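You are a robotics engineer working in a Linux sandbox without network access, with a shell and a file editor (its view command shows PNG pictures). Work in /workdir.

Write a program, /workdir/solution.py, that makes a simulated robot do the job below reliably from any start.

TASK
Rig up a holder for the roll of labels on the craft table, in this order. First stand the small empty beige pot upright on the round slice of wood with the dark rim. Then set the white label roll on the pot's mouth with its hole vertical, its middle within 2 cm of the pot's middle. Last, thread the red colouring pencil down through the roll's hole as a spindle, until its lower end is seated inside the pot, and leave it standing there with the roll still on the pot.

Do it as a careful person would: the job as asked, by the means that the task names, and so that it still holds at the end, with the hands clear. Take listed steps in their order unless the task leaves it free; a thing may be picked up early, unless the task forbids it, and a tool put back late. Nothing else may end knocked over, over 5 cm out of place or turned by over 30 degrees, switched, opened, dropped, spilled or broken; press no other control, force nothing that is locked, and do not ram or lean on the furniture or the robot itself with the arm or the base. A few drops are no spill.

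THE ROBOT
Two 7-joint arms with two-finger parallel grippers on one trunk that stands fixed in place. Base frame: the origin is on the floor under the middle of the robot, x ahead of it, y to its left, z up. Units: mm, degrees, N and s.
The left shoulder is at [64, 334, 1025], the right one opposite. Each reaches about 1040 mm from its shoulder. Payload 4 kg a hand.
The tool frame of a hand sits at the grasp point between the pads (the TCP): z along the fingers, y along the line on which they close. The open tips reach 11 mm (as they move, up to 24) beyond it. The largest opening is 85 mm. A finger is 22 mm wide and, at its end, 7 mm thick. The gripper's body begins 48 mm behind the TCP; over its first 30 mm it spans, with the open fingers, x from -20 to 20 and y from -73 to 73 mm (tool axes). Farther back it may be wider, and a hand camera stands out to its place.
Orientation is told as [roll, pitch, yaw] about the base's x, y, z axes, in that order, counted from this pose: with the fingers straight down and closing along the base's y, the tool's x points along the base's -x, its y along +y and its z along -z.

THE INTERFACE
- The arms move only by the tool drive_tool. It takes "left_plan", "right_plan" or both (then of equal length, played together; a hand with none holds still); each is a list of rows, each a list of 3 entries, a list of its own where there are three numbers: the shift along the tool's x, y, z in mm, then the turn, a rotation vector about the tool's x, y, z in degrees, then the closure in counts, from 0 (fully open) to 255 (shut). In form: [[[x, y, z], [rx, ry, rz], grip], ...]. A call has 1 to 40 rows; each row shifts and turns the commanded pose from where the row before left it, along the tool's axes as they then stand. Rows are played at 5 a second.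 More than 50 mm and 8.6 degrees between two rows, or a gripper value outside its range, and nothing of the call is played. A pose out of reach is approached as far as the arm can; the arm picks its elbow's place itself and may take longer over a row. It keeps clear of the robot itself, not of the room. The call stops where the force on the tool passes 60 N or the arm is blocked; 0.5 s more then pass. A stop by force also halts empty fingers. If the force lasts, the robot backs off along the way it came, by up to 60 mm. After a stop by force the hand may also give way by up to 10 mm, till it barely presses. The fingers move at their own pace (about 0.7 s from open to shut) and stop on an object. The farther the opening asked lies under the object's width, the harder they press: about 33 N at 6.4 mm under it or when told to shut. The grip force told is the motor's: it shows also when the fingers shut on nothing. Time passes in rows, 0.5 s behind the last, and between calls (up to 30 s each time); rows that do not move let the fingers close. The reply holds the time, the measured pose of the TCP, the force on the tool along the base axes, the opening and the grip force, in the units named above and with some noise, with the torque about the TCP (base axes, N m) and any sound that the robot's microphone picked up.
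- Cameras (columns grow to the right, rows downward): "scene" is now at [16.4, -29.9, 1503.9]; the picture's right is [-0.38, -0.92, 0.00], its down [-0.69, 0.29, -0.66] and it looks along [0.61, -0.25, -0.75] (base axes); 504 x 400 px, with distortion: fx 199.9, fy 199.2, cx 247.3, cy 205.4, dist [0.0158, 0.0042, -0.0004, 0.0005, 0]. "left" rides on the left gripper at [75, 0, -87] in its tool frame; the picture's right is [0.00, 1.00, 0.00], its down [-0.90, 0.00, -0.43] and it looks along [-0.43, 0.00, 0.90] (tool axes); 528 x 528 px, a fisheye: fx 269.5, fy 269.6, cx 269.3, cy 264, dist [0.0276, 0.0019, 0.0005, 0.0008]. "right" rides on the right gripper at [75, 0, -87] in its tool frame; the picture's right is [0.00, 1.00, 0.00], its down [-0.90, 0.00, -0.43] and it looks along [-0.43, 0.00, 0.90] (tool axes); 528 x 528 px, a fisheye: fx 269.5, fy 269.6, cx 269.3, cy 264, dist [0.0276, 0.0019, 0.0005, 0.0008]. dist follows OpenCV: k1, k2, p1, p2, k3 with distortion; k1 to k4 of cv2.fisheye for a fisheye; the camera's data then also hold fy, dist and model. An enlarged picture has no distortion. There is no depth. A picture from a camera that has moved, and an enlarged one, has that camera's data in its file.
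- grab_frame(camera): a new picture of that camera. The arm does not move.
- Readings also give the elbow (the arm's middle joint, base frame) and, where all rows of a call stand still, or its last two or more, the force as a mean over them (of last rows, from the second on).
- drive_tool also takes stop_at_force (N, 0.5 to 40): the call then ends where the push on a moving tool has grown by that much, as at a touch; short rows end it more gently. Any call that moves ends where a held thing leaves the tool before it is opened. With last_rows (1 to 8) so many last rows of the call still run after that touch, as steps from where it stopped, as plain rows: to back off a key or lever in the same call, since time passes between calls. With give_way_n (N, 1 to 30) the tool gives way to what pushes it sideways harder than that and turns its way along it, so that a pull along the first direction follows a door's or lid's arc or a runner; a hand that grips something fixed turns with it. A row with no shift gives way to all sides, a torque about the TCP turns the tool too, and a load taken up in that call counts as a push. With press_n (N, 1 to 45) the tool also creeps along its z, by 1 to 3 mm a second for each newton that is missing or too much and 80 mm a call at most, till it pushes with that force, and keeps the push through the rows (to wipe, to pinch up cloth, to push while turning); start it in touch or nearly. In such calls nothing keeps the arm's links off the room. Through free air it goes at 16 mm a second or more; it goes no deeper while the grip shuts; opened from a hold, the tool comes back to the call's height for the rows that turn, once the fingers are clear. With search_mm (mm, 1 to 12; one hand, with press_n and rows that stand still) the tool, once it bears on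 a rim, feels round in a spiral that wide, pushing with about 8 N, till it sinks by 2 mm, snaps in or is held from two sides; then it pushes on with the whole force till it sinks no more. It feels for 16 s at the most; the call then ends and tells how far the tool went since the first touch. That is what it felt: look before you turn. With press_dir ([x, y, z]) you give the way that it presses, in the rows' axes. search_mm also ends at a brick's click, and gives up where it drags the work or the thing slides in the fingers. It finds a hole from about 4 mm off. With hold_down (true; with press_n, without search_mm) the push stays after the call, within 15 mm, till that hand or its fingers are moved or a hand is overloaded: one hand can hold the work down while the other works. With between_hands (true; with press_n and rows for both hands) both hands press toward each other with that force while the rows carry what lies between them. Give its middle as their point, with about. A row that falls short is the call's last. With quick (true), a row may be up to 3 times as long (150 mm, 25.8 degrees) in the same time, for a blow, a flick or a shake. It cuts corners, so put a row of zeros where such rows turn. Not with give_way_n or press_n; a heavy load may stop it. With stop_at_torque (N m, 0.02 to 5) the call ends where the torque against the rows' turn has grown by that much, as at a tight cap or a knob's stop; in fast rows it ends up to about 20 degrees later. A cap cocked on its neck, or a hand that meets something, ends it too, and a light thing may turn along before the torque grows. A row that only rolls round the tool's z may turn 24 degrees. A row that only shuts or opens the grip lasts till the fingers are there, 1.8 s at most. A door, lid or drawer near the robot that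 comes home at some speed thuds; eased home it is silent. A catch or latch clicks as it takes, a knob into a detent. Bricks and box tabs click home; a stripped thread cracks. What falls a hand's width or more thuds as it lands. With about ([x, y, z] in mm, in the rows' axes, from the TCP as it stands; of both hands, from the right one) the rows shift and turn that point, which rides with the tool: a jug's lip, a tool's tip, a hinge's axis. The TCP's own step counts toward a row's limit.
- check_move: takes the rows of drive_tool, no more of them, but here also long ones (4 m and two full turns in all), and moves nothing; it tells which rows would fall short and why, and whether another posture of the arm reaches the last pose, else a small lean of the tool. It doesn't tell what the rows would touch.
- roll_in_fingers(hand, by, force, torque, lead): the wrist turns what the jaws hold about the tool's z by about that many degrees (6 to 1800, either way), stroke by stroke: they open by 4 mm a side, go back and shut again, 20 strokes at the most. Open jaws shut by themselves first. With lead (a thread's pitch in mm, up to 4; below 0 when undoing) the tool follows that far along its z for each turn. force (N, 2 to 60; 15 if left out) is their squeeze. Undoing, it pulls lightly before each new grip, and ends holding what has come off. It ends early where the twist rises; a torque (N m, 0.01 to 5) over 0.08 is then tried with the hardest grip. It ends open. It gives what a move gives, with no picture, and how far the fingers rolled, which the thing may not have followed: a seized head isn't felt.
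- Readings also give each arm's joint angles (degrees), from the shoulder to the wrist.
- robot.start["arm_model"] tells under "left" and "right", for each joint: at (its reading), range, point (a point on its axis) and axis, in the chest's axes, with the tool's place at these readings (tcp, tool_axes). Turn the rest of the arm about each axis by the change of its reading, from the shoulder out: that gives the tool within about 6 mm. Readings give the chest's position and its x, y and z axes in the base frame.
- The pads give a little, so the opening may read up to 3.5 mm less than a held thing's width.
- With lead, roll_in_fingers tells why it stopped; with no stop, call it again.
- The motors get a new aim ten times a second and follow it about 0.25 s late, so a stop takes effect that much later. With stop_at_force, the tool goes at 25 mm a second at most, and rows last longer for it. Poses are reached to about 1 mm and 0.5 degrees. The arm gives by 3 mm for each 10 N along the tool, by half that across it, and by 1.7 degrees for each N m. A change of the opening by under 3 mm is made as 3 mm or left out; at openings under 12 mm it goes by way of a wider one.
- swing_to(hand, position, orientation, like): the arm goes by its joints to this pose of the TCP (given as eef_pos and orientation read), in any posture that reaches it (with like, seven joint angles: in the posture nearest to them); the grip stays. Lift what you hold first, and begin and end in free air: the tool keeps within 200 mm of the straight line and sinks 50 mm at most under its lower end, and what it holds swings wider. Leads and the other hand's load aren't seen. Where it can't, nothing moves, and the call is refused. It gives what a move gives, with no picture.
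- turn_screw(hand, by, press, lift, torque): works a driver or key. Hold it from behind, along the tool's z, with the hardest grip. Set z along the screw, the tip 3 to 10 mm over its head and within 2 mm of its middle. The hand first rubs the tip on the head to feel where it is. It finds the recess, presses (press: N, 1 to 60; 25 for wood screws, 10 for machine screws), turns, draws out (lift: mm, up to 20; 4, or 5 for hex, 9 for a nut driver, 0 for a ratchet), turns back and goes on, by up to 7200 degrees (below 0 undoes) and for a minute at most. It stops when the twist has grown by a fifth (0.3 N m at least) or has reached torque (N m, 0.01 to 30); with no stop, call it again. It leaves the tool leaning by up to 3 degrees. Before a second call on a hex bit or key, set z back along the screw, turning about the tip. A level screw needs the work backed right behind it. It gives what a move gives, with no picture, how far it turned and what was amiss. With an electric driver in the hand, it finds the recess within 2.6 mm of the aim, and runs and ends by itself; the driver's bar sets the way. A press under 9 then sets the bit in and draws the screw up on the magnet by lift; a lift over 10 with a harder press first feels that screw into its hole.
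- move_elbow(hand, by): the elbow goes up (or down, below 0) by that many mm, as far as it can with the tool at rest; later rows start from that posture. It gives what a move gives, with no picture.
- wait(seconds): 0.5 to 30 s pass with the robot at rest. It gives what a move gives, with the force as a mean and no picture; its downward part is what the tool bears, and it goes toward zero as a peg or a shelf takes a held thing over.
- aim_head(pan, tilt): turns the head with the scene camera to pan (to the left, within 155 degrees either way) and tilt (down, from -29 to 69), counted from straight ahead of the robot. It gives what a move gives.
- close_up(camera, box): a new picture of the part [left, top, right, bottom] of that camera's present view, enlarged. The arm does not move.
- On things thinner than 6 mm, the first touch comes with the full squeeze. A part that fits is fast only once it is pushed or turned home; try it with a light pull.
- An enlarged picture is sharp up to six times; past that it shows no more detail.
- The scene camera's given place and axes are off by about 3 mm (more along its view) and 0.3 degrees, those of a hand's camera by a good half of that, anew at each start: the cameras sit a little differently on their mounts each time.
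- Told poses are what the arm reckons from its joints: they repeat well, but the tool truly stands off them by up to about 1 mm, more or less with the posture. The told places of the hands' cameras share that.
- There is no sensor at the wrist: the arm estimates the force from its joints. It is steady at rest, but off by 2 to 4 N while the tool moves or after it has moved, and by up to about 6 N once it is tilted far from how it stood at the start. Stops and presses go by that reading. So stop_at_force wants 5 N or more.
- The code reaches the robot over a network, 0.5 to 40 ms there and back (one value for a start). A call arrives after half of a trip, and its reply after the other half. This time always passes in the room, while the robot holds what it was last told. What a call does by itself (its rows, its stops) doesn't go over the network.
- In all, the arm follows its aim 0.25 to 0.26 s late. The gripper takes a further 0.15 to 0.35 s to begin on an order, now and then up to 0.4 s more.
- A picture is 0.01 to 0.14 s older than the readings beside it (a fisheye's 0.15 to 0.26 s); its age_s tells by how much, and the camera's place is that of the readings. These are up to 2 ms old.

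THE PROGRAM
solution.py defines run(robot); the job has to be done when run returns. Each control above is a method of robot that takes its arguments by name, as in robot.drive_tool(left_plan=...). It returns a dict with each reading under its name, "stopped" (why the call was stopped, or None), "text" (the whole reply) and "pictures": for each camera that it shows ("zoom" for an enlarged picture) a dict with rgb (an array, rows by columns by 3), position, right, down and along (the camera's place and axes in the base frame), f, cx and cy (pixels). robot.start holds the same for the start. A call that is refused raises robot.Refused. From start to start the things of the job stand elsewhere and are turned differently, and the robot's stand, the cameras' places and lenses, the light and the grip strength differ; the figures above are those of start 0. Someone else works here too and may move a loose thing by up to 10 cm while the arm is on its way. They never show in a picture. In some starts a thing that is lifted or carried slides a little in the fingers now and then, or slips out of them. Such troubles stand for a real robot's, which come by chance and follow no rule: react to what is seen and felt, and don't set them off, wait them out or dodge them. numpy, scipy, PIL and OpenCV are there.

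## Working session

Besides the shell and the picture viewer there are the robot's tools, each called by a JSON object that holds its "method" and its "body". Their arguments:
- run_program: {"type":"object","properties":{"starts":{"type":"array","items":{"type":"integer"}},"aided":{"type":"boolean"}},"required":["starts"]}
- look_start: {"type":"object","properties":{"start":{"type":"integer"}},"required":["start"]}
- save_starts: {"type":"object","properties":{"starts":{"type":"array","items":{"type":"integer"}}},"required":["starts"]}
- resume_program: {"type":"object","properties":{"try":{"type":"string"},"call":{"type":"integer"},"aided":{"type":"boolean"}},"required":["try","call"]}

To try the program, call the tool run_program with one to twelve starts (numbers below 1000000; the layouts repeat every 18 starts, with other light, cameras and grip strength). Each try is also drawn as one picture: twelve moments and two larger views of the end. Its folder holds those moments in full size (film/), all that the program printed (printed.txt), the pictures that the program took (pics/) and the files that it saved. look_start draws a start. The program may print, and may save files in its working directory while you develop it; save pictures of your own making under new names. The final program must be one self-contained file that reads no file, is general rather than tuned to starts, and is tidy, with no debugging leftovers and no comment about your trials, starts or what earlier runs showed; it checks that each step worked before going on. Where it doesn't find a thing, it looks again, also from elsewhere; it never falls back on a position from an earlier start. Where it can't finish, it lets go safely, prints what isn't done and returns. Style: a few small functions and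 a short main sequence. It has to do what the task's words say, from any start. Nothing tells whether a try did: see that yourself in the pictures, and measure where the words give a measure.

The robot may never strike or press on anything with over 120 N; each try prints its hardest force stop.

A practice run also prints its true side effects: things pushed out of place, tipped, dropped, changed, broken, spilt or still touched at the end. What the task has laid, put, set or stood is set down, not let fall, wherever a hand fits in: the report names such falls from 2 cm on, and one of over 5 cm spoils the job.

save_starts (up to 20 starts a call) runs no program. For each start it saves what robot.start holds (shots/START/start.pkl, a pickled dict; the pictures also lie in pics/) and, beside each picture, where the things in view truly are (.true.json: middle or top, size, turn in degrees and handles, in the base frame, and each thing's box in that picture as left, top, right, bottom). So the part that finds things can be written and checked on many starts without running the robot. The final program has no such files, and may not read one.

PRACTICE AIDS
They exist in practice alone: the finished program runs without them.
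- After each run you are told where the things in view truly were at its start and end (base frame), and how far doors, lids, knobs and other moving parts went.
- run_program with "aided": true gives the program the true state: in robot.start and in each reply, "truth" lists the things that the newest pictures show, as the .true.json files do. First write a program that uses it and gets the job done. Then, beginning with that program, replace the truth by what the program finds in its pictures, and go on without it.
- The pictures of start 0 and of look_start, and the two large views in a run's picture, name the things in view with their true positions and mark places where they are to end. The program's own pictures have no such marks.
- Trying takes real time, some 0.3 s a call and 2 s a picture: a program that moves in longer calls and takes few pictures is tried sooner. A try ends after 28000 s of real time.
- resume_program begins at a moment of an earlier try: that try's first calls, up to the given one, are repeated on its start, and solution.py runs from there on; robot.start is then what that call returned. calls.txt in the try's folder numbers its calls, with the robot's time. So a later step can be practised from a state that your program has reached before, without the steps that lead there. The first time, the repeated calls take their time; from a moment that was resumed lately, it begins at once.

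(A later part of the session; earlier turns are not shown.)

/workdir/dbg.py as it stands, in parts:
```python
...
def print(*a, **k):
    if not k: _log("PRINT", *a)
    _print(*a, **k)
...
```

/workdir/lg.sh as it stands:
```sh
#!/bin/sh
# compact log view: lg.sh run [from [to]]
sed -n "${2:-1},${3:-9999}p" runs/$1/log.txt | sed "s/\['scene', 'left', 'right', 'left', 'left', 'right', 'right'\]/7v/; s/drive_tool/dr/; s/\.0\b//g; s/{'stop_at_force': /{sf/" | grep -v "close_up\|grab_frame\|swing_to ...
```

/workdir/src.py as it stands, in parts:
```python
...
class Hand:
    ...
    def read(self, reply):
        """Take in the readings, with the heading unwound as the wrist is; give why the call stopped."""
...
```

{"method": "run_program", "body": {"starts": [1,2,3,4,5,9,12,13], "aided": true}}

```text
start 1: the program ran to its end; ended at 399 s after 190 calls; force stops 0; side effects: none; picture: runs/010_start1/film.png
truly, at the start (base frame, mm): stir stick pot middle [691.0, -262.0, 900.0], turned 58.0 degrees; wood round middle [674.0, -16.0, 864.0], turned 113.0 degrees; label roll middle [650.0, 277.0, 890.0], turned 60.0 degrees; colouring pencil middle [615.0, 185.0, 863.0], turned 5.0 degrees
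truly, at the end (base frame, mm): stir stick pot middle [675.0, -15.0, 908.0], turned 75.0 degrees; wood round middle [674.0, -16.0, 864.0], turned 113.0 degrees; label roll middle [676.0, -14.0, 978.0], turned 42.0 degrees; colouring pencil middle [676.0, -15.0, 951.0], turned -119.0 degrees
truly, parts that move: pencil sharpener crank turns from 0 (shut) to 360 (open) degrees: 0 at the start, 0 to 0 on the way, 0 at the end; roller embosser crank turns from 0 (shut) to 360 (open) degrees: 0 at the start, 0 to 0 on the way, 0 at the end
Setback: the pot is no longer where it was
Setback: nothing bears the label roll
The holder is rigged.

start 2: the program ran to its end; ended at 228 s after 122 calls; force stops 0; side effects: none; picture: runs/010_start2/film.png
truly, at the start (base frame, mm): stir stick pot middle [806.0, 16.0, 900.0], turned 7.0 degrees; wood round middle [643.0, -2.0, 864.0], turned 94.0 degrees; label roll middle [656.0, -163.0, 890.0], turned -72.0 degrees; colouring pencil middle [471.0, -77.0, 863.0], turned -132.0 degrees; pencil sharpener crank middle [323.0, 120.0, 954.0], turned to 0.0 degrees (shut 0.0, open 360.0); pencil sharpener middle [390.0, 120.0, 922.0], turned 0.0 degrees; gold foil seal middle [420.0, 270.0, 874.0], turned -180.0 degrees; gold foil seal middle [480.0, 270.0, 874.0], turned -180.0 degrees; foil seal rack middle [420.0, 270.0, 867.0], turned -180.0 degrees; colouring pencil middle [589.0, 131.0, 863.0], turned -180.0 degrees; colouring pencil middle [589.0, 103.0, 863.0], turned -180.0 degrees; gold foil seal middle [360.0, 270.0, 874.0], turned -180.0 degrees; greeting card middle [637.0, 235.0, 874.0], turned -180.0 degrees; roller embosser crank middle [730.0, 356.0, 995.0], turned to 0.0 degrees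 (shut 0.0, open 360.0); foam dauber middle [770.0, 100.0, 910.0], turned -180.0 degrees; greeting card middle [740.0, 235.0, 874.0], turned -180.0 degrees
truly, at the end (base frame, mm): stir stick pot middle [642.0, -2.0, 908.0], turned -3.0 degrees; wood round middle [643.0, -2.0, 864.0], turned 94.0 degrees; label roll middle [642.0, -1.0, 978.0], turned -16.0 degrees; colouring pencil middle [642.0, -3.0, 951.0], turned 1.0 degrees; seal embosser lever middle [390.0, 515.0, 993.0], turned to -0.0 degrees (shut 0.0, open 55.0); seal embosser middle [390.0, 470.0, 888.0], turned 0.0 degrees; roller embosser crank middle [730.0, 356.0, 995.0], turned to 0.0 degrees (shut 0.0, open 360.0); gold foil seal middle [420.0, 270.0, 874.0], turned -180.0 degrees; gold foil seal middle [480.0, 270.0, 874.0], turned -180.0 degrees; roller embosser roller middle [730.0, 470.0, 923.0], turned to -0.0 degrees (shut 0.0, open 360.0); foil seal rack middle [420.0, 270.0, 867.0], turned -180.0 degrees; gold foil seal middle [360.0, 270.0, 874.0], turned -180.0 degrees; roller embosser middle [730.0, 470.0, 927.0], turned 90.0 degrees
truly, parts that move: pencil sharpener crank turns from 0 (shut) to 360 (open) degrees: 0 at the start, 0 to 0 on the way, 0 at the end; roller embosser crank turns from 0 (shut) to 360 (open) degrees: 0 at the start, 0 to 0 on the way, 0 at the end; seal embosser lever turns from 0 (shut) to 55 (open) degrees: -0 at the start, -0 to -0 on the way, -0 at the end; roller embosser roller turns from 0 (shut) to 360 (open) degrees: -0 at the start, -0 to -0 on the way, -0 at the end
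The holder is rigged.

start 3: the program ran to its end; ended at 289 s after 146 calls; force stops 0; side effects: none; picture: runs/010_start3/film.png
truly, at the start (base frame, mm): stir stick pot middle [875.0, 16.0, 900.0], turned 120.0 degrees; wood round middle [667.0, -43.0, 864.0], turned 4.0 degrees; label roll middle [430.0, 14.0, 890.0], turned -82.0 degrees; colouring pencil middle [665.0, 52.0, 863.0], turned 7.0 degrees; pencil sharpener crank middle [323.0, 170.0, 954.0], turned to 0.0 degrees (shut 0.0, open 360.0); pencil sharpener middle [390.0, 170.0, 922.0], turned 0.0 degrees; gold foil seal middle [360.0, 320.0, 874.0], turned 180.0 degrees; gold foil seal middle [420.0, 320.0, 874.0], turned 180.0 degrees; foil seal rack middle [420.0, 320.0, 867.0], turned 180.0 degrees; gold foil seal middle [480.0, 320.0, 874.0], turned 180.0 degrees; colouring pencil middle [589.0, 181.0, 863.0], turned 180.0 degrees; colouring pencil middle [589.0, 153.0, 863.0], turned 180.0 degrees
truly, at the end (base frame, mm): stir stick pot middle [666.0, -43.0, 908.0], turned 119.0 degrees; wood round middle [667.0, -43.0, 864.0], turned 4.0 degrees; label roll middle [666.0, -42.0, 978.0], turned -100.0 degrees; colouring pencil middle [666.0, -39.0, 951.0], turned 91.0 degrees; seal embosser lever middle [390.0, 565.0, 993.0], turned to -0.0 degrees (shut 0.0, open 55.0); seal embosser middle [390.0, 520.0, 888.0], turned 0.0 degrees; roller embosser crank middle [730.0, 406.0, 995.0], turned to 0.0 degrees (shut 0.0, open 360.0); gold foil seal middle [480.0, 320.0, 874.0], turned 180.0 degrees; gold foil seal middle [420.0, 320.0, 874.0], turned 180.0 degrees; foil seal rack middle [420.0, 320.0, 867.0], turned 180.0 degrees; gold foil seal middle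 [360.0, 320.0, 874.0], turned 180.0 degrees; roller embosser roller middle [730.0, 520.0, 923.0], turned to -0.0 degrees (shut 0.0, open 360.0); pencil sharpener crank middle [323.0, 170.0, 954.0], turned to 0.0 degrees (shut 0.0, open 360.0); roller embosser middle [730.0, 520.0, 927.0], turned 90.0 degrees; greeting card middle [637.0, 285.0, 874.0], turned 180.0 degrees; pencil sharpener middle [390.0, 170.0, 922.0], turned 0.0 degrees
truly, parts that move: pencil sharpener crank turns from 0 (shut) to 360 (open) degrees: 0 at the start, 0 to 0 on the way, 0 at the end; seal embosser lever turns from 0 (shut) to 55 (open) degrees: -0 at the start, -0 to -0 on the way, -0 at the end; roller embosser crank turns from 0 (shut) to 360 (open) degrees: 0 at the start, 0 to 0 on the way, 0 at the end; roller embosser roller turns from 0 (shut) to 360 (open) degrees: -0 at the start, -0 to -0 on the way, -0 at the end
Setback: the pot is no longer where it was
The holder is rigged.

start 4: the program ran to its end; ended at 558 s after 214 calls; force stops 0; side effects: stick pot tipped; picture: runs/010_start4/film.png
truly, at the start (base frame, mm): stir stick pot middle [977.0, -63.0, 900.0], turned -130.0 degrees; wood round middle [823.0, -216.0, 864.0], turned 80.0 degrees; label roll middle [546.0, -172.0, 890.0], turned 118.0 degrees; colouring pencil middle [669.0, -11.0, 863.0], turned -36.0 degrees; pencil sharpener crank middle [323.0, 70.0, 954.0], turned to 0.0 degrees (shut 0.0, open 360.0); pencil sharpener middle [390.0, 70.0, 922.0], turned 0.0 degrees; gold foil seal middle [360.0, 220.0, 874.0], turned 180.0 degrees; gold foil seal middle [420.0, 220.0, 874.0], turned 180.0 degrees; foil seal rack middle [420.0, 220.0, 867.0], turned 180.0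 degrees; gold foil seal middle [480.0, 220.0, 874.0], turned 180.0 degrees; colouring pencil middle [589.0, 81.0, 863.0], turned 180.0 degrees; colouring pencil middle [589.0, 53.0, 863.0], turned 180.0 degrees; seal embosser lever middle [390.0, 465.0, 993.0], turned to -0.0 degrees (shut 0.0, open 55.0); greeting card middle [637.0, 185.0, 874.0], turned 180.0 degrees
truly, at the end (base frame, mm): stir stick pot middle [893.0, -232.0, 891.0], turned -98.0 degrees; wood round middle [818.0, -215.0, 864.0], turned 80.0 degrees; label roll middle [546.0, -173.0, 890.0], turned 122.0 degrees; colouring pencil middle [669.0, -11.0, 863.0], turned -36.0 degrees; seal embosser lever middle [390.0, 465.0, 993.0], turned to -0.0 degrees (shut 0.0, open 55.0); seal embosser middle [390.0, 420.0, 888.0], turned 0.0 degrees; roller embosser crank middle [730.0, 306.0, 995.0], turned to 0.0 degrees (shut 0.0, open 360.0); roller embosser roller middle [730.0, 420.0, 923.0], turned to -0.0 degrees (shut 0.0, open 360.0); roller embosser middle [730.0, 420.0, 927.0], turned 90.0 degrees; gold foil seal middle [480.0, 220.0, 874.0], turned 180.0 degrees; gold foil seal middle [420.0, 220.0, 874.0], turned 180.0 degrees; foil seal rack middle [420.0, 220.0, 867.0], turned 180.0 degrees; gold foil seal middle [360.0, 220.0, 874.0], turned 180.0 degrees
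truly, parts that move: pencil sharpener crank turns from 0 (shut) to 360 (open) degrees: 0 at the start, 0 to 0 on the way, 0 at the end; seal embosser lever turns from 0 (shut) to 55 (open) degrees: -0 at the start, -0 to -0 on the way, -0 at the end; roller embosser crank turns from 0 (shut) to 360 (open) degrees: 0 at the start, 0 to 0 on the way, 0 at the end; roller embosser roller turns from 0 (shut) to 360 (open) degrees: -0 at the start, -0 to -0 on the way, -0 at the end
Setback: nothing bears the label roll
Setback: the pot is not to be seen upright
Setback: the pot is not to be seen upright
Setback: the pot is not to be seen upright
Setback: the pot is not to be seen upright
Setback: the pot is not to be seen upright
Setback: the pot is not to be seen upright
Setback: the pot is not to be seen upright
Setback: the pot is not to be seen upright
Setback: the pot is not to be seen upright
Setback: the pot is not to be seen upright
Not done: 1

start 5: the program ran to its end; ended at 559 s after 214 calls; force stops 0; side effects: stick pot tipped; picture: runs/010_start5/film.png
truly, at the start (base frame, mm): stir stick pot middle [939.0, -72.0, 900.0], turned -62.0 degrees; wood round middle [628.0, -154.0, 864.0], turned -88.0 degrees; label roll middle [352.0, -58.0, 890.0], turned -30.0 degrees; colouring pencil middle [496.0, -62.0, 863.0], turned -80.0 degrees; pencil sharpener crank middle [323.0, 70.0, 954.0], turned to 0.0 degrees (shut 0.0, open 360.0); pencil sharpener middle [390.0, 70.0, 922.0], turned 0.0 degrees; gold foil seal middle [420.0, 220.0, 874.0], turned -180.0 degrees; gold foil seal middle [480.0, 220.0, 874.0], turned -180.0 degrees; foil seal rack middle [420.0, 220.0, 867.0], turned -180.0 degrees; gold foil seal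 middle [360.0, 220.0, 874.0], turned -180.0 degrees; colouring pencil middle [589.0, 81.0, 863.0], turned -180.0 degrees; colouring pencil middle [589.0, 53.0, 863.0], turned -180.0 degrees; greeting card middle [637.0, 185.0, 874.0], turned -180.0 degrees; roller embosser crank middle [730.0, 306.0, 995.0], turned to 0.0 degrees (shut 0.0, open 360.0); seal embosser lever middle [390.0, 465.0, 993.0], turned to -0.0 degrees (shut 0.0, open 55.0); greeting card middle [740.0, 185.0, 874.0], turned -180.0 degrees
truly, at the end (base frame, mm): stir stick pot middle [708.0, -192.0, 887.0], turned -112.0 degrees; wood round middle [628.0, -154.0, 864.0], turned -88.0 degrees; label roll middle [352.0, -57.0, 890.0], turned -32.0 degrees; colouring pencil middle [541.0, -59.0, 863.0], turned -57.0 degrees; seal embosser lever middle [390.0, 465.0, 993.0], turned to -0.0 degrees (shut 0.0, open 55.0); seal embosser middle [390.0, 420.0, 888.0], turned 0.0 degrees; roller embosser crank middle [730.0, 306.0, 995.0], turned to 0.0 degrees (shut 0.0, open 360.0); roller embosser roller middle [730.0, 420.0, 923.0], turned to -0.0 degrees (shut 0.0, open 360.0); roller embosser middle [730.0, 420.0, 927.0], turned 90.0 degrees; gold foil seal middle [480.0, 220.0, 874.0], turned -180.0 degrees; gold foil seal middle [420.0, 220.0, 874.0], turned -180.0 degrees; foil seal rack middle [420.0, 220.0, 867.0], turned -180.0 degrees; gold foil seal middle [360.0, 220.0, 874.0], turned -180.0 degrees
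truly, parts that move: pencil sharpener crank turns from 0 (shut) to 360 (open) degrees: 0 at the start, 0 to 0 on the way, 0 at the end; roller embosser crank turns from 0 (shut) to 360 (open) degrees: 0 at the start, 0 to 0 on the way, 0 at the end; seal embosser lever turns from 0 (shut) to 55 (open) degrees: -0 at the start, -0 to -0 on the way, -0 at the end; roller embosser roller turns from 0 (shut) to 360 (open) degrees: -0 at the start, -0 to -0 on the way, -0 at the end
Setback: nothing bears the label roll
Setback: the pot is not to be seen upright
Setback: the pot is not to be seen upright
Setback: the pot is not to be seen upright
Setback: the pot is not to be seen upright
Setback: the pot is not to be seen upright
Setback: the pot is not to be seen upright
Setback: the pot is not to be seen upright
Setback: the pot is not to be seen upright
Setback: the pot is not to be seen upright
Setback: the pot is not to be seen upright
Not done: 1

start 9: the program ran to its end; ended at 246 s after 123 calls; force stops 0; side effects: none; picture: runs/010_start9/film.png
truly, at the start (base frame, mm): stir stick pot middle [906.0, -101.0, 900.0], turned -72.0 degrees; wood round middle [629.0, -128.0, 864.0], turned -7.0 degrees; label roll middle [425.0, -87.0, 890.0], turned -130.0 degrees; colouring pencil middle [657.0, -65.0, 863.0], turned -179.0 degrees; pencil sharpener crank middle [323.0, 120.0, 954.0], turned to 0.0 degrees (shut 0.0, open 360.0); pencil sharpener middle [390.0, 120.0, 922.0], turned 0.0 degrees; gold foil seal middle [360.0, 270.0, 874.0], turned -180.0 degrees; gold foil seal middle [420.0, 270.0, 874.0], turned -180.0 degrees; foil seal rack middle [420.0, 270.0, 867.0], turned -180.0 degrees; gold foil seal middle [480.0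, 270.0, 874.0], turned -180.0 degrees; colouring pencil middle [589.0, 131.0, 863.0], turned -180.0 degrees; colouring pencil middle [589.0, 103.0, 863.0], turned -180.0 degrees; greeting card middle [637.0, 235.0, 874.0], turned -180.0 degrees; seal embosser lever middle [390.0, 515.0, 993.0], turned to -0.0 degrees (shut 0.0, open 55.0)
truly, at the end (base frame, mm): stir stick pot middle [629.0, -127.0, 908.0], turned -68.0 degrees; wood round middle [629.0, -128.0, 864.0], turned -7.0 degrees; label roll middle [629.0, -128.0, 978.0], turned -120.0 degrees; colouring pencil middle [631.0, -129.0, 951.0], turned -12.0 degrees; seal embosser lever middle [390.0, 515.0, 993.0], turned to -0.0 degrees (shut 0.0, open 55.0); seal embosser middle [390.0, 470.0, 888.0], turned 0.0 degrees; roller embosser crank middle [730.0, 356.0, 995.0], turned to 0.0 degrees (shut 0.0, open 360.0); gold foil seal middle [480.0, 270.0, 874.0], turned -180.0 degrees; gold foil seal middle [420.0, 270.0, 874.0], turned -180.0 degrees; roller embosser roller middle [730.0, 470.0, 923.0], turned to -0.0 degrees (shut 0.0, open 360.0); foil seal rack middle [420.0, 270.0, 867.0], turned -180.0 degrees; gold foil seal middle [360.0, 270.0, 874.0], turned -180.0 degrees; roller embosser middle [730.0, 470.0, 927.0], turned 90.0 degrees
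truly, parts that move: pencil sharpener crank turns from 0 (shut) to 360 (open) degrees: 0 at the start, 0 to 0 on the way, 0 at the end; seal embosser lever turns from 0 (shut) to 55 (open) degrees: -0 at the start, -0 to -0 on the way, -0 at the end; roller embosser crank turns from 0 (shut) to 360 (open) degrees: 0 at the start, 0 to 0 on the way, 0 at the end; roller embosser roller turns from 0 (shut) to 360 (open) degrees: -0 at the start, -0 to -0 on the way, -0 at the end
The holder is rigged.

start 12: the program ran to its end; ended at 308 s after 146 calls; force stops 0; side effects: none; picture: runs/010_start12/film.png
truly, at the start (base frame, mm): stir stick pot middle [505.0, -249.0, 900.0], turned 43.0 degrees; wood round middle [609.0, 38.0, 864.0], turned -17.0 degrees; label roll middle [567.0, 169.0, 890.0], turned 70.0 degrees; colouring pencil middle [737.0, 268.0, 863.0], turned 15.0 degrees
truly, at the end (base frame, mm): stir stick pot middle [610.0, 39.0, 908.0], turned 65.0 degrees; wood round middle [609.0, 38.0, 864.0], turned -17.0 degrees; label roll middle [610.0, 39.0, 978.0], turned 59.0 degrees; colouring pencil middle [608.0, 41.0, 951.0], turned 1.0 degrees; pencil sharpener crank middle [770.0, 427.0, 954.0], turned to 0.0 degrees (shut 0.0, open 360.0)
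truly, parts that move: pencil sharpener crank turns from 0 (shut) to 360 (open) degrees: 0 at the start, 0 to 0 on the way, 0 at the end; roller embosser crank turns from 0 (shut) to 360 (open) degrees: 0 at the start, 0 to 0 on the way, 0 at the end
Setback: the pot is no longer where it was
The holder is rigged.

start 13: the program ran to its end; ended at 221 s after 122 calls; force stops 0; side effects: none; picture: runs/010_start13/film.png
truly, at the start (base frame, mm): stir stick pot middle [693.0, 45.0, 900.0], turned 126.0 degrees; wood round middle [658.0, -109.0, 864.0], turned 170.0 degrees; label roll middle [541.0, -152.0, 890.0], turned -74.0 degrees; colouring pencil middle [489.0, 139.0, 863.0], turned -82.0 degrees; pencil sharpener crank middle [323.0, 120.0, 954.0], turned to 0.0 degrees (shut 0.0, open 360.0); pencil sharpener middle [390.0, 120.0, 922.0], turned 0.0 degrees; gold foil seal middle [360.0, 270.0, 874.0], turned 180.0 degrees; gold foil seal middle [420.0, 270.0, 874.0], turned 180.0 degrees; foil seal rack middle [420.0, 270.0, 867.0], turned 180.0 degrees; gold foil seal middle [480.0, 270.0, 874.0], turned 180.0 degrees; colouring pencil middle [589.0, 131.0, 863.0], turned 180.0 degrees; colouring pencil middle [589.0, 103.0, 863.0], turned 180.0 degrees; greeting card middle [637.0, 235.0, 874.0], turned 180.0 degrees; seal embosser lever middle [390.0, 515.0, 993.0], turned to -0.0 degrees (shut 0.0, open 55.0)
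truly, at the end (base frame, mm): stir stick pot middle [658.0, -110.0, 908.0], turned 114.0 degrees; wood round middle [658.0, -109.0, 864.0], turned 170.0 degrees; label roll middle [658.0, -110.0, 978.0], turned -36.0 degrees; colouring pencil middle [658.0, -106.0, 951.0], turned 142.0 degrees; seal embosser lever middle [390.0, 515.0, 993.0], turned to -0.0 degrees (shut 0.0, open 55.0); seal embosser middle [390.0, 470.0, 888.0], turned 0.0 degrees; roller embosser crank middle [730.0, 356.0, 995.0], turned to 0.0 degrees (shut 0.0, open 360.0); gold foil seal middle [480.0, 270.0, 874.0], turned 180.0 degrees; gold foil seal middle [420.0, 270.0, 874.0], turned 180.0 degrees; roller embosser roller middle [730.0, 470.0, 923.0], turned to -0.0 degrees (shut 0.0, open 360.0); foil seal rack middle [420.0, 270.0, 867.0], turned 180.0 degrees; gold foil seal middle [360.0, 270.0, 874.0], turned 180.0 degrees; roller embosser middle [730.0, 470.0, 927.0], turned 90.0 degrees
truly, parts that move: pencil sharpener crank turns from 0 (shut) to 360 (open) degrees: 0 at the start, 0 to 0 on the way, 0 at the end; seal embosser lever turns from 0 (shut) to 55 (open) degrees: -0 at the start, -0 to -0 on the way, -0 at the end; roller embosser crank turns from 0 (shut) to 360 (open) degrees: 0 at the start, 0 to 0 on the way, 0 at the end; roller embosser roller turns from 0 (shut) to 360 (open) degrees: -0 at the start, -0 to -0 on the way, -0 at the end
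The holder is rigged.
```

```bash
cd /workdir; for s in 4 5 1; do echo == $s; N=$(grep -n "nothing bears" runs/010_start$s/log.txt | head -1 | cut -d: -f1); W=170 ./lg.sh 010_start$s $((N-26)) $((N+6)) | tail -n 24; done
```

```text
== 4
[ 130.2]       TRUE label roll [546, -173, 890] 121 0 [860, 920]
[ 133.1] #64 dr r [717.5, -202.2, 923.2] [0.1, 29.9, -168.2] q [-5, 40, -27, 86, 34, 31, -25] F [-3.8, 0.4, 1.7] w 70 19.1   
[ 133.1]       TRUE label roll [719, -202, 890] 115 0 [860, 920]
[ 134.8] #65 dr r [717.3, -201.3, 1004.2] [-0.5, 30.1, -168.5] q [-9, 36, -34, 78, 30, 43, -20] F [-2.3, 1.1, -4.3] w 70 18.8   
[ 134.8]       TRUE label roll [719, -201, 971] 115 1 [940, 1001]
[ 134.8] find ['pot', ['right'], [822.3, -217.9, 948], 12] -> [823.5, -218.2, 948]
[ 136.9] #69 dr r [821, -218.6, 1004.9] [0.4, 30, -171.2] q [-3, 49, -30, 51, 30, 55, -14] F [-1.4, -0.8, -2.7] w 69.6 18.2   
[ 136.9]       TRUE stir stick pot [893, -232, 891] -98 94 [850, 932]
[ 136.9]       TRUE wood round [818, -215, 864] 80 0 [860, 868]
[ 136.9]       TRUE label roll [823, -219, 968] 113 2 [936, 1000]
[ 136.9] top_in_hand ['.', 'right', 'label roll'] -> [822.9, -219.8, 996.5]
[ 137.9] #71 dr r [820.7, -216.8, 1005.9] [-0.2, 30, -171.5] q [-3, 49, -31, 51, 30, 55, -14] F [-2, -0.5, -3] w 69.6 18   
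[ 137.9]       TRUE label roll [823, -217, 969] 113 2 [937, 1000]
[ 139.8] #72 dr r [820.4, -216.5, 1023.2] [-0.2, 30, -171.5] q [-3, 49, -31, 49, 29, 58, -13] F [-1.6, 0.4, -3.3] w 69.6 17.5 {sf8}  
[ 139.8]       TRUE label roll [823, -216, 986] 113 2 [954, 1018]
[ 144.1] #73 dr r [819.5, -216.5, 1009.2] [-0.2, 30, -171.5] q [-3, 49, -30, 51, 30, 55, -14] F [-1.5, -0.1, -2.1] w 69.6 17.7 {sf6}  
[ 144.1]       TRUE label roll [822, -216, 972] 113 2 [940, 1004]
[ 144.1] PRINT Setback: nothing bears the label roll
[ 145.2] #74 dr r [821.3, -216.4, 1023.3] [0.4, 29.9, -171.2] q [-2, 49, -30, 48, 29, 58, -13] F [-1.3, -0.1, -2.6] w 69.6 17.5   
[ 145.2]       TRUE label roll [824, -217, 986] 113 2 [954, 1018]
[ 146.4] #75 dr r [820.8, -217.6, 1005.6] [-0.2, 30, -171.5] q [-4, 49, -31, 51, 30, 55, -14] F [-0.6, 1.3, -2.5] w 69.6 18.1   
[ 146.4]       TRUE label roll [823, -217, 968] 113 2 [937, 1000]
[ 147.3] #76 dr r [820.9, -217.5, 1004.9] [-0.2, 30, -171.5] q [-4, 49, -31, 51, 30, 55, -14] F [-0.6, 1.4, -2.4] w 69.6 18.1   
[ 147.3]       TRUE label roll [823, -217, 968] 113 2 [936, 999]
== 5
[ 134.7]       TRUE label roll [530, -120, 890] -68 0 [860, 920]
[ 134.7]       TRUE colouring pencil [539, -61, 863] -58 0 [860, 867]
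[ 136.6] #65 dr r [527.9, -120.3, 1006.6] [0.3, 20, -143] q [-13, 24, -48, 96, 20, 48, -3] F [-0.3, 0.2, -3] w 69.6 20.4   
[ 136.6]       TRUE label roll [529, -120, 974] -68 1 [944, 1005]
[ 136.6]       TRUE label roll [528, -120, 974] -68 1 [944, 1005]
[ 136.6]       TRUE label roll [528, -120, 974] -68 1 [943, 1005]
[ 136.6] find ['pot', ['right'], [628.9, -155.1, 948], 12] -> [629.4, -155, 948]
[ 138.8] #69 dr r [628.8, -154.8, 1005.2] [0, 20.2, -162.5] q [-4, 32, -35, 81, 25, 54, -18] F [-0.8, 0.7, -3.4] w 69.6 20.4   
[ 138.8]       TRUE stir stick pot [708, -192, 887] -112 88 [847, 927]
[ 138.8]       TRUE label roll [630, -154, 968] -87 3 [936, 1000]
[ 138.8] top_in_hand ['.', 'right', 'label roll'] -> [627.6, -154.8, 992.3]
[ 139.8] #71 dr r [629.7, -155.1, 1005] [0, 20.1, -162.5] q [-4, 32, -35, 81, 25, 54, -18] F [-0.6, 0.9, -3] w 69.6 20.2   
[ 139.8]       TRUE label roll [631, -154, 968] -87 3 [936, 1000]
[ 141.9] #72 dr r [630.1, -155.4, 1028.2] [0, 20.2, -162.5] q [-4, 31, -36, 78, 24, 57, -16] F [-0.8, 0.5, -2.9] w 69.6 20.6 {sf8}  
[ 141.9]       TRUE label roll [631, -155, 991] -87 3 [959, 1023]
[ 146.3] #73 dr r [630.2, -155.1, 1014.1] [0, 20.1, -162.5] q [-4, 31, -35, 80, 24, 55, -17] F [0, 0.1, -1.1] w 69.6 20.3 {sf6}  
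[ 146.3]       TRUE label roll [631, -155, 977] -87 3 [945, 1009]
[ 146.3] PRINT Setback: nothing bears the label roll
[ 147.4] #74 dr r [630.1, -155.4, 1028.3] [0, 20.2, -162.5] q [-4, 31, -36, 78, 23, 57, -16] F [-0.4, 0.2, -1.3] w 69.6 20.5   
[ 147.4]       TRUE label roll [631, -154, 991] -87 3 [959, 1023]
[ 148.8] #75 dr r [629.5, -155.6, 1005] [0, 20.2, -162.5] q [-4, 31, -35, 81, 24, 54, -17] F [-1.1, 0.7, -1.9] w 69.6 20.5   
[ 148.8]       TRUE label roll [631, -155, 968] -87 3 [936, 1000]
[ 149.7] #76 dr r [628.5, -154.3, 1005.6] [0, 20.2, -162.5] q [-4, 31, -35, 81, 24, 54, -17] F [-0.6, 0.5, -2.1] w 69.6 20.2   
[ 149.7]       TRUE label roll [630, -154, 968] -87 3 [936, 1000]
== 1
[ 197.2]       TRUE label roll [650, 278, 913] 60 1 [883, 944]
[ 200.5] #88 dr l [665.2, 90.7, 923.6] [-0.1, 40, 159.8] q [13, 34, -14, 101, 57, 10, -55] F [-1.3, -3.2, 1.8] w 71.5 19.5   
[ 200.5]       TRUE label roll [667, 90, 914] 45 0 [884, 944]
[ 202.2] #89 dr l [663.1, 91.4, 1005] [-0.2, 39.9, 159.9] q [1, 29, -32, 95, 45, 25, -40] F [-0.8, -1.9, 0.4] w 71.5 18.5   
[ 202.2]       TRUE label roll [665, 91, 995] 45 0 [965, 1026]
[ 202.2] find ['pot', ['left'], [674.6, -14.2, 948], 12] -> None
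[ 202.2] find ['pot', ['scene'], [674.6, -14.2, 948], 12] -> [677.1, -12.2, 948]
[ 204.5] #93 dr l [673.6, -13.7, 1005.1] [0.2, 40.2, 151.2] q [8, 37, -36, 84, 46, 30, -35] F [-0.4, -1.2, 0.2] w 71.5 19.4   
[ 204.5]       TRUE label roll [676, -14, 996] 36 0 [965, 1026]
[ 204.5] top_in_hand ['.', 'left', 'label roll'] -> [674.6, -14.3, 1021.5]
[ 205.4] #95 dr l [673.4, -13.6, 1005] [0.2, 40.2, 151.3] q [8, 37, -36, 84, 46, 30, -35] F [-0.3, -1.3, 0.1] w 71.5 18.8   
[ 205.4]       TRUE label roll [675, -14, 996] 36 0 [965, 1026]
[ 206.5] #96 dr l [673.1, -13.2, 998.7] [0.2, 40.2, 151.3] q [9, 37, -35, 84, 47, 29, -36] F [-0.1, -1.1, 0] w 71.5 18.9 {sf8}  
[ 206.5]       TRUE label roll [675, -14, 989] 36 0 [959, 1020]
[ 210.9] #97 dr l [673, -13.2, 987.4] [-0.5, 40.4, 150.8] q [10, 37, -33, 86, 48, 27, -38] F [-0.9, -0.2, 4.6] w 71.5 18.5 {sf6}  
[ 210.9]       TRUE stir stick pot [675, -15, 908] 75 0 [868, 948]
[ 210.9]       TRUE label roll [675, -14, 978] 36 0 [948, 1008]
[ 210.9] PRINT Setback: nothing bears the label roll
[ 212.1] #98 dr l [672.9, -12.7, 995.9] [0.4, 40.2, 151.4] q [9, 37, -34, 85, 47, 28, -36] F [-0.6, -1.4, -0.6] w 71.5 19.3   
[ 212.1]       TRUE label roll [675, -14, 987] 36 1 [956, 1017]
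[ 213.1] #99 dr l [673.6, -13.3, 1005] [-0.2, 40, 151] q [9, 37, -35, 83, 46, 30, -35] F [-0.5, -0.7, -1.9] w 71.5 18.4   
[ 213.1]       TRUE label roll [676, -14, 996] 36 0 [965, 1026]
[ 214] #100 dr l [673.3, -14.6, 1005.7] [-0.2, 39.9, 151] q [9, 37, -35, 83, 46, 31, -35] F [-0.7, -0.5, -1.7] w 71.5 18.6   
[ 214]       TRUE label roll [676, -15, 996] 36 0 [966, 1026]
```

```bash
cd /workdir && for s in 4 5; do echo == $s; N=$(grep -n "nothing bears" runs/010_start$s/log.txt | head -1 | cut -d: -f1); W=150 ./lg.sh 010_start$s $((N-36)) $((N-24)); done
cat > sl.py <<'E'
"""height of the held thing relative to the TCP along each carry"""
import re,sys,ast
for run in sys.argv[1:]:
    last={};held=None;out=[];L=open(f'runs/{run}/log.txt').read().split('\n')
    for i,l in enumerate(L):
        m=re.match(r'\[\s*([\d.]+)\]\s+TRUE (.*?) (\[.*?\]) (\S+) (\S+) (\[.*\])',l)
        if m: last[m[2]]=(ast.literal_eval(m[3]),m[5])
        nxt=L[i+1] if i+1<len(L) else ''
        m=re.match(r'\[\s*([\d.]+)\] #(\d+) drive_tool (.) (\[.*?\]) (\[.*?\]).* w ([\d.]+) ([\d.]+)',l)
        if m: cur=(ast.literal_eval(m[4]),float(m[6]),float(m[7]),ast.literal_eval(m[5])[1],m[2]); fresh=True
        if 'TRUE' not in nxt and 'cur' in dir() and fresh:
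            fresh=False
            p,w,f,tilt,n=cur
            name=None if f<5 or w<3 else 'stir stick pot' if 45<w<60 else 'label roll' if w>60 else 'colouring pencil'
            if name and name in last:
                if name!=held: out.append(f'\n {run} #{n} {name[-6:]} tilt {tilt:.0f} f{f:.0f}:')
                c,t=last[name]
                out.append(f'{(sum((a-b)**2 for a,b in zip(c,p))**.5 if "pencil" in name else c[2]-p[2]):.0f}/{w:.0f}')
            elif held and 'left the tool' in l: out.append('LOST')
            held=name
    print(*out,end='')
print()
E
python3 sl.py 007_start0 008_start0 010_start{1,2,3,4,5,9,12,13}
```

```text
== 4
[ 117.6] find ['pot', ['right'], [830.9, -216.1, 948], 20] -> [822.3, -217.9, 948]
[ 120.6] #55 dr r [546.9, -173.3, 1060] [-0.1, 30.2, -162.5] q [-17, 12, -42, 102, 16, 40, -14] F [-1.2, -0.6, -1.4] w 85.3 0.1   
[ 120.6] find ['label roll', ['right'], [548.9, -173.3, 920], 20] -> [546.9, -173.5, 920]
[ 122.1] #57 dr r [545.4, -173.3, 955.6] [-0.1, 30, -162.5] q [-7, 19, -32, 114, 32, 22, -29] F [-0.8, 0.2, -0.6] w 85.3 0   
[ 122.1] find ['label roll', ['right'], [546.9, -173.5, 920], 20] -> [546.8, -173.6, 920]
[ 123.1] #59 dr r [545.5, -174.7, 955.4] [-0.1, 30, -161.9] q [-8, 20, -33, 114, 31, 22, -28] F [-2, -0.2, -1.5] w 85.3 0   
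[ 127.2] #60 dr r [545.2, -173.4, 900.9] [-0.1, 30, -162.5] q [4, 24, -18, 119, 41, 11, -39] F [-1.7, -0.1, -0.9] w 85.3 0.1 {sf8}  
[ 127.2] top_in_hand ['.', 'right', 'label roll'] -> [547.1, -173.6, 920.2]
[ 128.5] #62 dr r [545.2, -173.3, 901.1] [-0.1, 30, -162.5] q [4, 24, -18, 119, 41, 11, -39] F [-1.5, -0.4, -0.7] w 70.4 20.7   
== 5
[ 119.2] find ['pot', ['right'], [628.9, -153.5, 948], 20] -> [628.9, -155.1, 948]
[ 122.3] #55 dr r [350.3, -57.9, 1060.1] [0.1, 20.2, -107.1] q [-38, 17, -87, 105, 10, 56, 22] F [-0.2, 0.4, -0.8] w 85.2 0   
[ 122.3] find ['label roll', ['right'], [351.2, -57.7, 920], 20] -> [352.3, -56.2, 920]
[ 123.9] #57 dr r [351.9, -57.4, 955.9] [-0.1, 20.1, -106.6] q [-21, 23, -70, 118, 19, 38, 16] F [-1.1, 1.1, -0.9] w 85.2 0.1   
[ 123.9] find ['label roll', ['right'], [352.3, -56.2, 920], 20] -> [352.6, -56.5, 920]
[ 124.9] #59 dr r [352.5, -57.4, 956] [0, 20.1, -107.1] q [-21, 22, -70, 118, 19, 37, 16] F [-0.7, 0.8, -0.8] w 85.2 0   
[ 129] #60 dr r [352.4, -57.9, 899.9] [-0.1, 20.1, -107.1] q [-11, 26, -58, 123, 26, 27, 10] F [-0.9, 0.6, -1.7] w 85.2 0.1 {sf8}  
[ 129] top_in_hand ['.', 'right', 'label roll'] -> [352.4, -56.9, 919.3]
[ 130.4] #62 dr r [352, -57.9, 900.1] [0.1, 19.7, -106.7] q [-11, 26, -58, 123, 26, 27, 10] F [-1.2, 0.4, -1.3] w 70 17.2   
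[ 131.6] #63 dr r [351.8, -58.2, 923.6] [0, 19.7, -106.7] q [-16, 25, -65, 121, 25, 32, 11] F [-1, -0.1, -1.5] w 70 16.8   

 007_start0 #35 ck pot tilt 40 f20: -21/55 -21/55 -21/55 -21/55 -21/55 -21/55 -20/55 -21/55 
 007_start0 #105 l roll tilt 40 f20: -10/71 -9/71 -10/71 -9/71 -9/71 -9/71 -10/71 
 007_start0 #145 l roll tilt 40 f20: -10/72 -10/72 -10/72 -11/71 -11/71 -11/71 -10/71 
 007_start0 #185 l roll tilt 40 f19: -10/71 -10/71 -10/71 -10/71 -10/71 -10/71 -10/71 
 007_start0 #225 l roll tilt 40 f19: -11/72 -11/72 -11/72 -11/72 -11/72 -11/72 -26/71
 008_start0 #62 ck pot tilt 50 f19: -20/55 -20/55 -20/55 -20/55 -19/55 -20/55 -19/55 -20/55 
 008_start0 #106 l roll tilt 40 f19: -10/70 -11/70 -10/70 -11/70 -10/70 -11/70 -10/70 -11/70 
 008_start0 #153 pencil tilt 0 f33: 74/7 74/7 LOST 
 008_start0 #189 pencil tilt -10 f33: 79/7 80/7 80/7 80/7 82/7 82/7 82/7 82/7 82/7 81/7 
 008_start0 #235 pencil tilt 0 f33: 75/7 
 008_start0 #270 pencil tilt -10 f33: 83/7 82/7 82/7 83/7 83/7 83/7 82/7 83/7 83/7
 010_start1 #55 ck pot tilt 40 f18: -21/54 -21/54 -21/54 -20/54 -20/54 -21/54 -21/54 -21/54 
 010_start1 #86 l roll tilt 40 f19: -9/72 -10/72 -10/72 -10/72 -9/72 -9/72 -10/72 -9/72 -9/72 -9/72 -10/72 -9/72 -10/72 -10/72 -9/72 
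 010_start1 #133 l roll tilt 40 f19: -10/70 -10/70 -10/70 -9/70 -10/70 -10/70 -10/70 -10/70 
 010_start1 #169 pencil tilt 0 f24: 73/7 74/7 74/7 73/7 74/7 74/7 73/7 74/7
 010_start2 #31 ck pot tilt 40 f18: -20/55 -20/55 -20/55 -20/55 -20/55 -20/55 -20/55 -20/55 
 010_start2 #62 l roll tilt 40 f18: -10/70 -10/70 -10/70 -10/70 -10/70 -10/70 -10/70 -10/70 
 010_start2 #98 pencil tilt 0 f23: 73/7 73/7 73/7 73/7 73/7 73/7 74/7 73/7 73/7
 010_start3 #55 ck pot tilt 50 f18: -19/55 -19/55 -19/55 -18/55 -19/55 -19/55 -19/55 -19/55 
 010_start3 #86 l roll tilt 30 f22: -10/72 -10/72 -11/72 -11/72 -10/72 -10/72 -10/72 -10/72 
 010_start3 #122 pencil tilt 6 f36: 71/7 71/7 71/7 70/7 71/7 71/7 71/7 71/7 71/7
 010_start4 #31 ck pot tilt 60 f20: -19/55 -19/55 -19/55 -19/55 -19/55 -19/55 -19/55 -19/55 
 010_start4 #62 l roll tilt 30 f21: -11/70 -33/70 -33/70 -33/70 -37/70 -37/70 -37/70 -37/70 -37/70 -38/70 -37/70 -38/70 -37/70 -34/70 -35/70
 010_start5 #31 ck pot tilt 50 f16: -20/54 -20/54 -21/54 -20/54 -20/54 -20/54 -21/54 -21/54 
 010_start5 #62 l roll tilt 20 f17: -10/70 -10/70 -32/70 -33/70 -37/70 -37/70 -37/70 -37/70 -37/70 -37/70 -38/70 -37/70 -37/70 -29/70 -29/70
 010_start9 #31 ck pot tilt 40 f19: -20/55 -21/55 -20/55 -20/55 -20/55 -20/55 -20/55 -21/55 
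 010_start9 #62 l roll tilt 40 f18: -10/71 -10/71 -10/71 -10/71 -10/71 -10/71 -10/71 -10/71 
 010_start9 #101 pencil tilt -20 f31: 79/7 80/7 80/7 80/7 80/7 80/7 80/7 80/7 80/7
 010_start12 #55 ck pot tilt 20 f17: -22/55 -22/55 -22/55 -22/55 -22/55 -22/55 -22/55 -22/55 
 010_start12 #86 l roll tilt 40 f17: -11/72 -10/72 -10/72 -11/72 -11/72 -10/72 -10/72 -10/72 
 010_start12 #125 pencil tilt -10 f35: 64/7 65/7 65/7 65/7 64/7 65/7 65/7 64/7
 010_start13 #31 ck pot tilt 40 f6: -21/54 -21/54 -21/54 -22/54 -21/54 -21/54 -21/54 -21/54 
 010_start13 #62 l roll tilt 40 f21: -10/72 -10/72 -11/72 -11/72 -11/72 -10/72 -10/72 -10/72 
 010_start13 #98 pencil tilt 0 f22: 76/7 77/7 77/7 76/7 76/7 76/7 77/7 76/7 76/7
```

```bash
cd /workdir && grep -h "#3[0-9] drive" runs/010_start13/log.txt | sed 's/.*#/#/; s/drive.*F/F/' | cut -c1-70; grep -A12 "#231 " runs/007_start0/log.txt | cut -c1-200 | head -9; for s in 1 2 3 4 5 9 12 13; do echo "== $s"; grep "plans" runs/010_start$s/log.txt | cut -c15-170 | uniq; done; grep -h "hanging_line\|aim_pencil" runs/010_start*/log.txt | sed 's/\[\[[-0-9., ]*\], \[[-0-9., ]*\], \[[-0-9., ]*\]\], //' | cut -c9-170
```

```text
#31 F [-0.3, 1.9, 0.0] w 54.4 6.2   
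#32 F [0.2, 1.6, -2.2] w 54.4 6.2   
#33 F [-0.6, 2.5, -2.7] w 54.4 6.0   
#34 F [-0.7, 3.0, -1.9] w 54.4 5.7   
#38 F [-0.2, 0.4, -2.5] w 54.4 6.0   
[ 526.2] #231 drive_tool l [564.4, -195.7, 922.4] [0.0, 40.0, 132.7] q [32, 43, -23, 84, 46, 19, -36] F [-0.9, 0.7, 0.2] w 71.6 19.1   
[ 526.2]       TRUE label roll [565.0, -196.0, 911.0] 48.0 0 [881.0, 941.0]
[ 530.1] #232 drive_tool l [410.9, -173.8, 923.8] [0.2, 40.2, 125.3] q [52, 29, -5, 109, 49, 3, -48] F [0.0, 1.6, 0.0] w 71.6 19.1   
[ 530.1]       TRUE label roll [412.0, -174.0, 913.0] 41.0 0 [883.0, 943.0]
[ 534.0] #233 drive_tool l [411.6, -174.0, 915.5] [-0.1, 40.0, 124.9] q [53, 30, -2, 109, 49, 2, -48] F [-0.6, 2.2, 1.3] w 71.3 18.5 {'stop_at_force': 6} stopped in row 17 (left hand): the force on th
[ 534.0]       TRUE label roll [413.0, -174.0, 890.0] 43.0 0 [860.0, 920.0]
[ 535.2] #234 drive_tool l [411.6, -173.9, 915.5] [-0.1, 40.0, 124.9] q [53, 30, -2, 109, 49, 2, -48] F [-0.3, 1.7, 0.5] w 85.1 0.1   
[ 537.1] #235 drive_tool l [411.7, -173.9, 985.3] [-0.1, 40.1, 124.9] q [37, 25, -25, 103, 42, 16, -37] F [-0.3, 1.4, 1.2] w 85.1 0.0   
[ 539.2] #236 drive_tool l [411.9, -173.9, 1149.6] [-0.1, 40.0, 124.8] q [25, 19, -42, 83, 24, 44, -18] F [-0.9, 2.1, -0.2] w 85.1 0.0   
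== 1
 [[0.0, 'left', ['pot', 40], [[651.7, -0.5, 1060.0, -29.2, 40.0], [671.0, -239.0, 1060.0, -43.0, 40.0], [681.9, -249.2, 975.3, -43.0, 40.0], [689.0, -255.8,
 [[0.0, 'right', ['pot', 40], [[651.4, -24.0, 1060.0, 27.4, 40.0], [691.1, -207.9, 1060.0, 11.0, 40.0], [705.8, -205.1, 975.3, 11.0, 40.0], [715.3, -203.3, 
 [[0.0, 'left', ['label roll', 40], [[665.3, -1.7, 1060.0, -28.7, 40.0], [618.6, 283.6, 1060.0, -4.7, 40.0], [637.0, 282.0, 955.3, -4.7, 40.0], [646.7, 281.
 [[0.0, 'left', ['label roll', 40], [[664.0, -4.4, 1060.0, -29.0, 40.0], [617.8, 284.0, 1060.0, -4.7, 40.0], [636.2, 282.5, 955.3, -4.7, 40.0], [645.9, 281.
 [[0.0, 'left', [0, 0], [[674.7, -6.5, 1093.0, -28.7, 35.0], [665.9, 197.6, 1060.0, 5.6, 5.7], [685.5, 193.3, 943.5, 5.6, 0.0], [685.5, 193.3, 883.5, 5.6, 0
== 2
 [[0.0, 'right', ['pot', 40], [[621.3, -13.0, 1060.0, 29.5, 40.0], [784.6, 0.1, 1060.0, 40.0, 40.0], [796.0, 9.6, 975.3, 40.0, 40.0], [803.4, 15.9, 920.3, 4
 [[0.1, 'left', ['label roll', 40], [[632.6, 7.4, 1060.0, -29.4, 40.0], [653.0, -131.4, 1060.0, -84.5, 40.0], [654.8, -149.8, 955.3, -84.5, 40.0], [655.7, -
 [[0.0, 'left', [0, 0], [[641.4, 0.2, 1093.0, -29.6, 35.0], [425.4, -127.0, 1060.0, -132.1, 0.0], [425.4, -127.0, 943.5, -132.1, 0.0], [425.4, -127.0, 883.5
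== 3
 [[0.0, 'left', ['pot', 40], [[645.3, -29.6, 1060.0, -31.6, 40.0], [848.2, 25.4, 1060.0, -21.1, 40.0], [862.2, 20.0, 975.3, -21.1, 40.0], [871.2, 16.6, 920.
 [[0.0, 'left', ['pot', 40], [[645.7, -29.2, 1060.0, -31.5, 40.0], [860.0, 75.5, 1060.0, -17.6, 40.0], [874.2, 71.0, 975.3, -17.6, 40.0], [883.4, 68.0, 920.
 [[0.0, 'right', ['label roll', 30], [[668.2, -44.5, 1060.0, 25.2, 30.0], [428.8, 11.6, 1060.0, 42.8, 30.0], [428.8, 11.6, 955.6, 42.8, 30.0], [428.8, 11.6,
 [[0.7, 'left', [0, 6], [[665.5, -42.1, 1093.0, -31.6, 35.0], [683.1, 73.5, 1060.0, 6.9, 13.8], [701.6, 65.9, 944.5, 6.9, 6.0], [729.4, 54.5, 884.5, 6.9, 6.
== 4
 [[0.0, 'right', ['pot', 60], [[743.9, -229.3, 1060.0, 8.4, 60.0], [893.0, -88.1, 1060.0, 16.2, 60.0], [940.4, -74.4, 974.5, 16.2, 60.0], [970.9, -65.5, 919
 [[0.0, 'right', ['label roll', 30], [[829.4, -216.3, 1060.0, 8.4, 30.0], [547.5, -173.8, 1060.0, 17.7, 30.0], [547.5, -173.8, 955.6, 17.7, 30.0], [547.5, -
== 5
 [[0.0, 'right', ['pot', 50], [[579.6, -167.0, 1060.0, 17.4, 50.0], [883.4, -85.2, 1060.0, 16.6, 50.0], [913.1, -76.3, 974.9, 16.6, 50.0], [932.3, -70.6, 91
 [[0.1, 'right', ['label roll', 20], [[627.9, -153.8, 1060.0, 17.2, 20.0], [350.9, -58.7, 1060.0, 73.1, 20.0], [350.9, -58.7, 955.8, 73.1, 20.0], [350.9, -5
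== 9
 [[0.0, 'right', ['pot', 40], [[605.0, -136.3, 1060.0, 19.6, 40.0], [876.8, -105.6, 1060.0, 15.4, 40.0], [891.2, -101.6, 975.3, 15.4, 40.0], [900.5, -99.0, 
 [[0.0, 'left', ['label roll', 40], [[619.2, -116.5, 1060.0, -38.6, 40.0], [404.6, -63.2, 1060.0, -48.8, 40.0], [416.7, -77.0, 955.3, -48.8, 40.0], [423.1, 
 [[0.5, 'left', [0, -20], [[626.3, -124.7, 1093.0, -38.8, 35.0], [574.5, -60.4, 1060.0, -178.3, -20.0], [574.5, -60.4, 945.8, -178.3, -20.0], [574.5, -60.4,
== 12
 [[0.0, 'left', ['pot', 40], [[587.0, 50.0, 1060.0, -28.0, 40.0], [490.5, -227.5, 1060.0, -52.3, 40.0], [499.6, -239.3, 975.3, -52.3, 40.0], [505.5, -247.0,
 [[0.0, 'left', ['pot', 40], [[586.9, 50.2, 1060.0, -28.0, 40.0], [490.3, -227.2, 1060.0, -52.3, 40.0], [499.4, -239.1, 975.3, -52.3, 40.0], [505.4, -246.7,
 [[0.0, 'right', ['label roll', 40], [[601.5, 31.5, 1060.0, 33.7, 40.0], [546.6, 149.1, 1060.0, 44.6, 40.0], [559.7, 162.1, 955.3, 44.6, 40.0], [566.6, 168.
 [[0.9, 'left', [1, 0], [[609.7, 41.2, 1093.0, -27.7, 35.0], [667.0, 254.4, 1060.0, -165.0, -5.6], [686.9, 251.9, 943.5, -165.0, 0.0], [686.9, 251.9, 883.5,
== 13
 [[0.0, 'left', ['pot', 40], [[638.2, -93.4, 1060.0, -36.2, 40.0], [668.1, 56.3, 1060.0, -24.2, 40.0], [681.7, 50.2, 975.3, -24.2, 40.0], [690.6, 46.2, 920.
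 [[0.0, 'left', ['label roll', 40], [[649.7, -100.0, 1060.0, -36.1, 40.0], [533.3, -122.4, 1060.0, -75.0, 40.0], [538.1, -140.2, 955.3, -75.0, 40.0], [540.6
 [[0.1, 'left', [0, 0], [[657.4, -108.4, 1093.0, -36.3, 35.0], [500.0, 66.8, 1060.0, -81.5, 0.0], [500.0, 66.8, 943.5, -81.5, 0.0], [500.0, 66.8, 883.5, -81
 hanging_line [['scene', 'right'], [674.5, -13.2, 1191.7], 161.8] -> [[674.5, -13.2, 1191.7], [673.6, -12.7, 1029.8]]
 aim_pencil ['.', 'left', [675.2, -13.2, 1008.0], [6.9, -0.0, 20.6], [-154.9, -0.0, 19.8]] -> [673.6, -12.7, 1029.8]
 hanging_line [['right'], [609.1, 40.2, 1180.5], 150.1] -> [[607.1, 41.1, 1180.5], [607.1, 41.1, 1030.4]]
 aim_pencil ['.', 'left', [608.7, 39.9, 1008.0], [7.9, 0.0, 21.1], [-139.8, 0.0, 47.7]] -> [607.1, 41.1, 1030.4]
 hanging_line [['scene', 'right'], [658.8, -111.4, 1191.7], 162.1] -> [[657.4, -115.1, 1191.7], [658.3, -115.5, 1029.6]]
 hanging_line [['scene', 'right'], [660.2, -107.3, 1193.0], 162.1] -> [[659.1, -110.1, 1193.0], [658.2, -109.8, 1030.9]]
 aim_pencil ['.', 'left', [658.4, -111.2, 1008.0], [6.9, 0.0, 20.4], [-155.2, -0.0, 20.1]] -> [658.2, -109.8, 1030.9]
 hanging_line [['right'], [641.6, 1.2, 1195.2], 164.9] -> [[641.6, 4.2, 1195.2], [641.6, 4.2, 1030.3]]
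 hanging_line [['right'], [641.1, -2.6, 1194.5], 164.9] -> [[641.1, 0.4, 1194.5], [641.1, 0.4, 1029.7]]
 aim_pencil ['.', 'left', [641.1, 0.4, 1008.0], [7.6, 0.0, 21.8], [-157.3, 0.0, 21.3]] -> [641.1, 0.4, 1029.7]
 hanging_line [['right'], [663.7, -42.1, 1193.8], 163.9] -> [[661.8, -40.0, 1193.8], [660.8, -40.0, 1029.9]]
 hanging_line [['right'], [665.6, -43.3, 1193.9], 163.9] -> [[663.6, -42.2, 1193.9], [663.6, -42.2, 1029.9]]
 aim_pencil ['.', 'left', [663.5, -41.8, 1008.0], [7.0, -0.0, 22.8], [-156.0, -0.0, 5.1]] -> [663.6, -42.2, 1029.9]
 hanging_line [['left'], [628.5, -126.5, 1189.4], 159.6] -> [[628.5, -126.5, 1189.4], [629.5, -126.7, 1029.8]]
 aim_pencil ['.', 'right', [628.5, -127.3, 1008.0], [9.3, 0.0, 21.8], [-140.9, 0.0, 75.9]] -> [629.5, -126.7, 1029.8]
```

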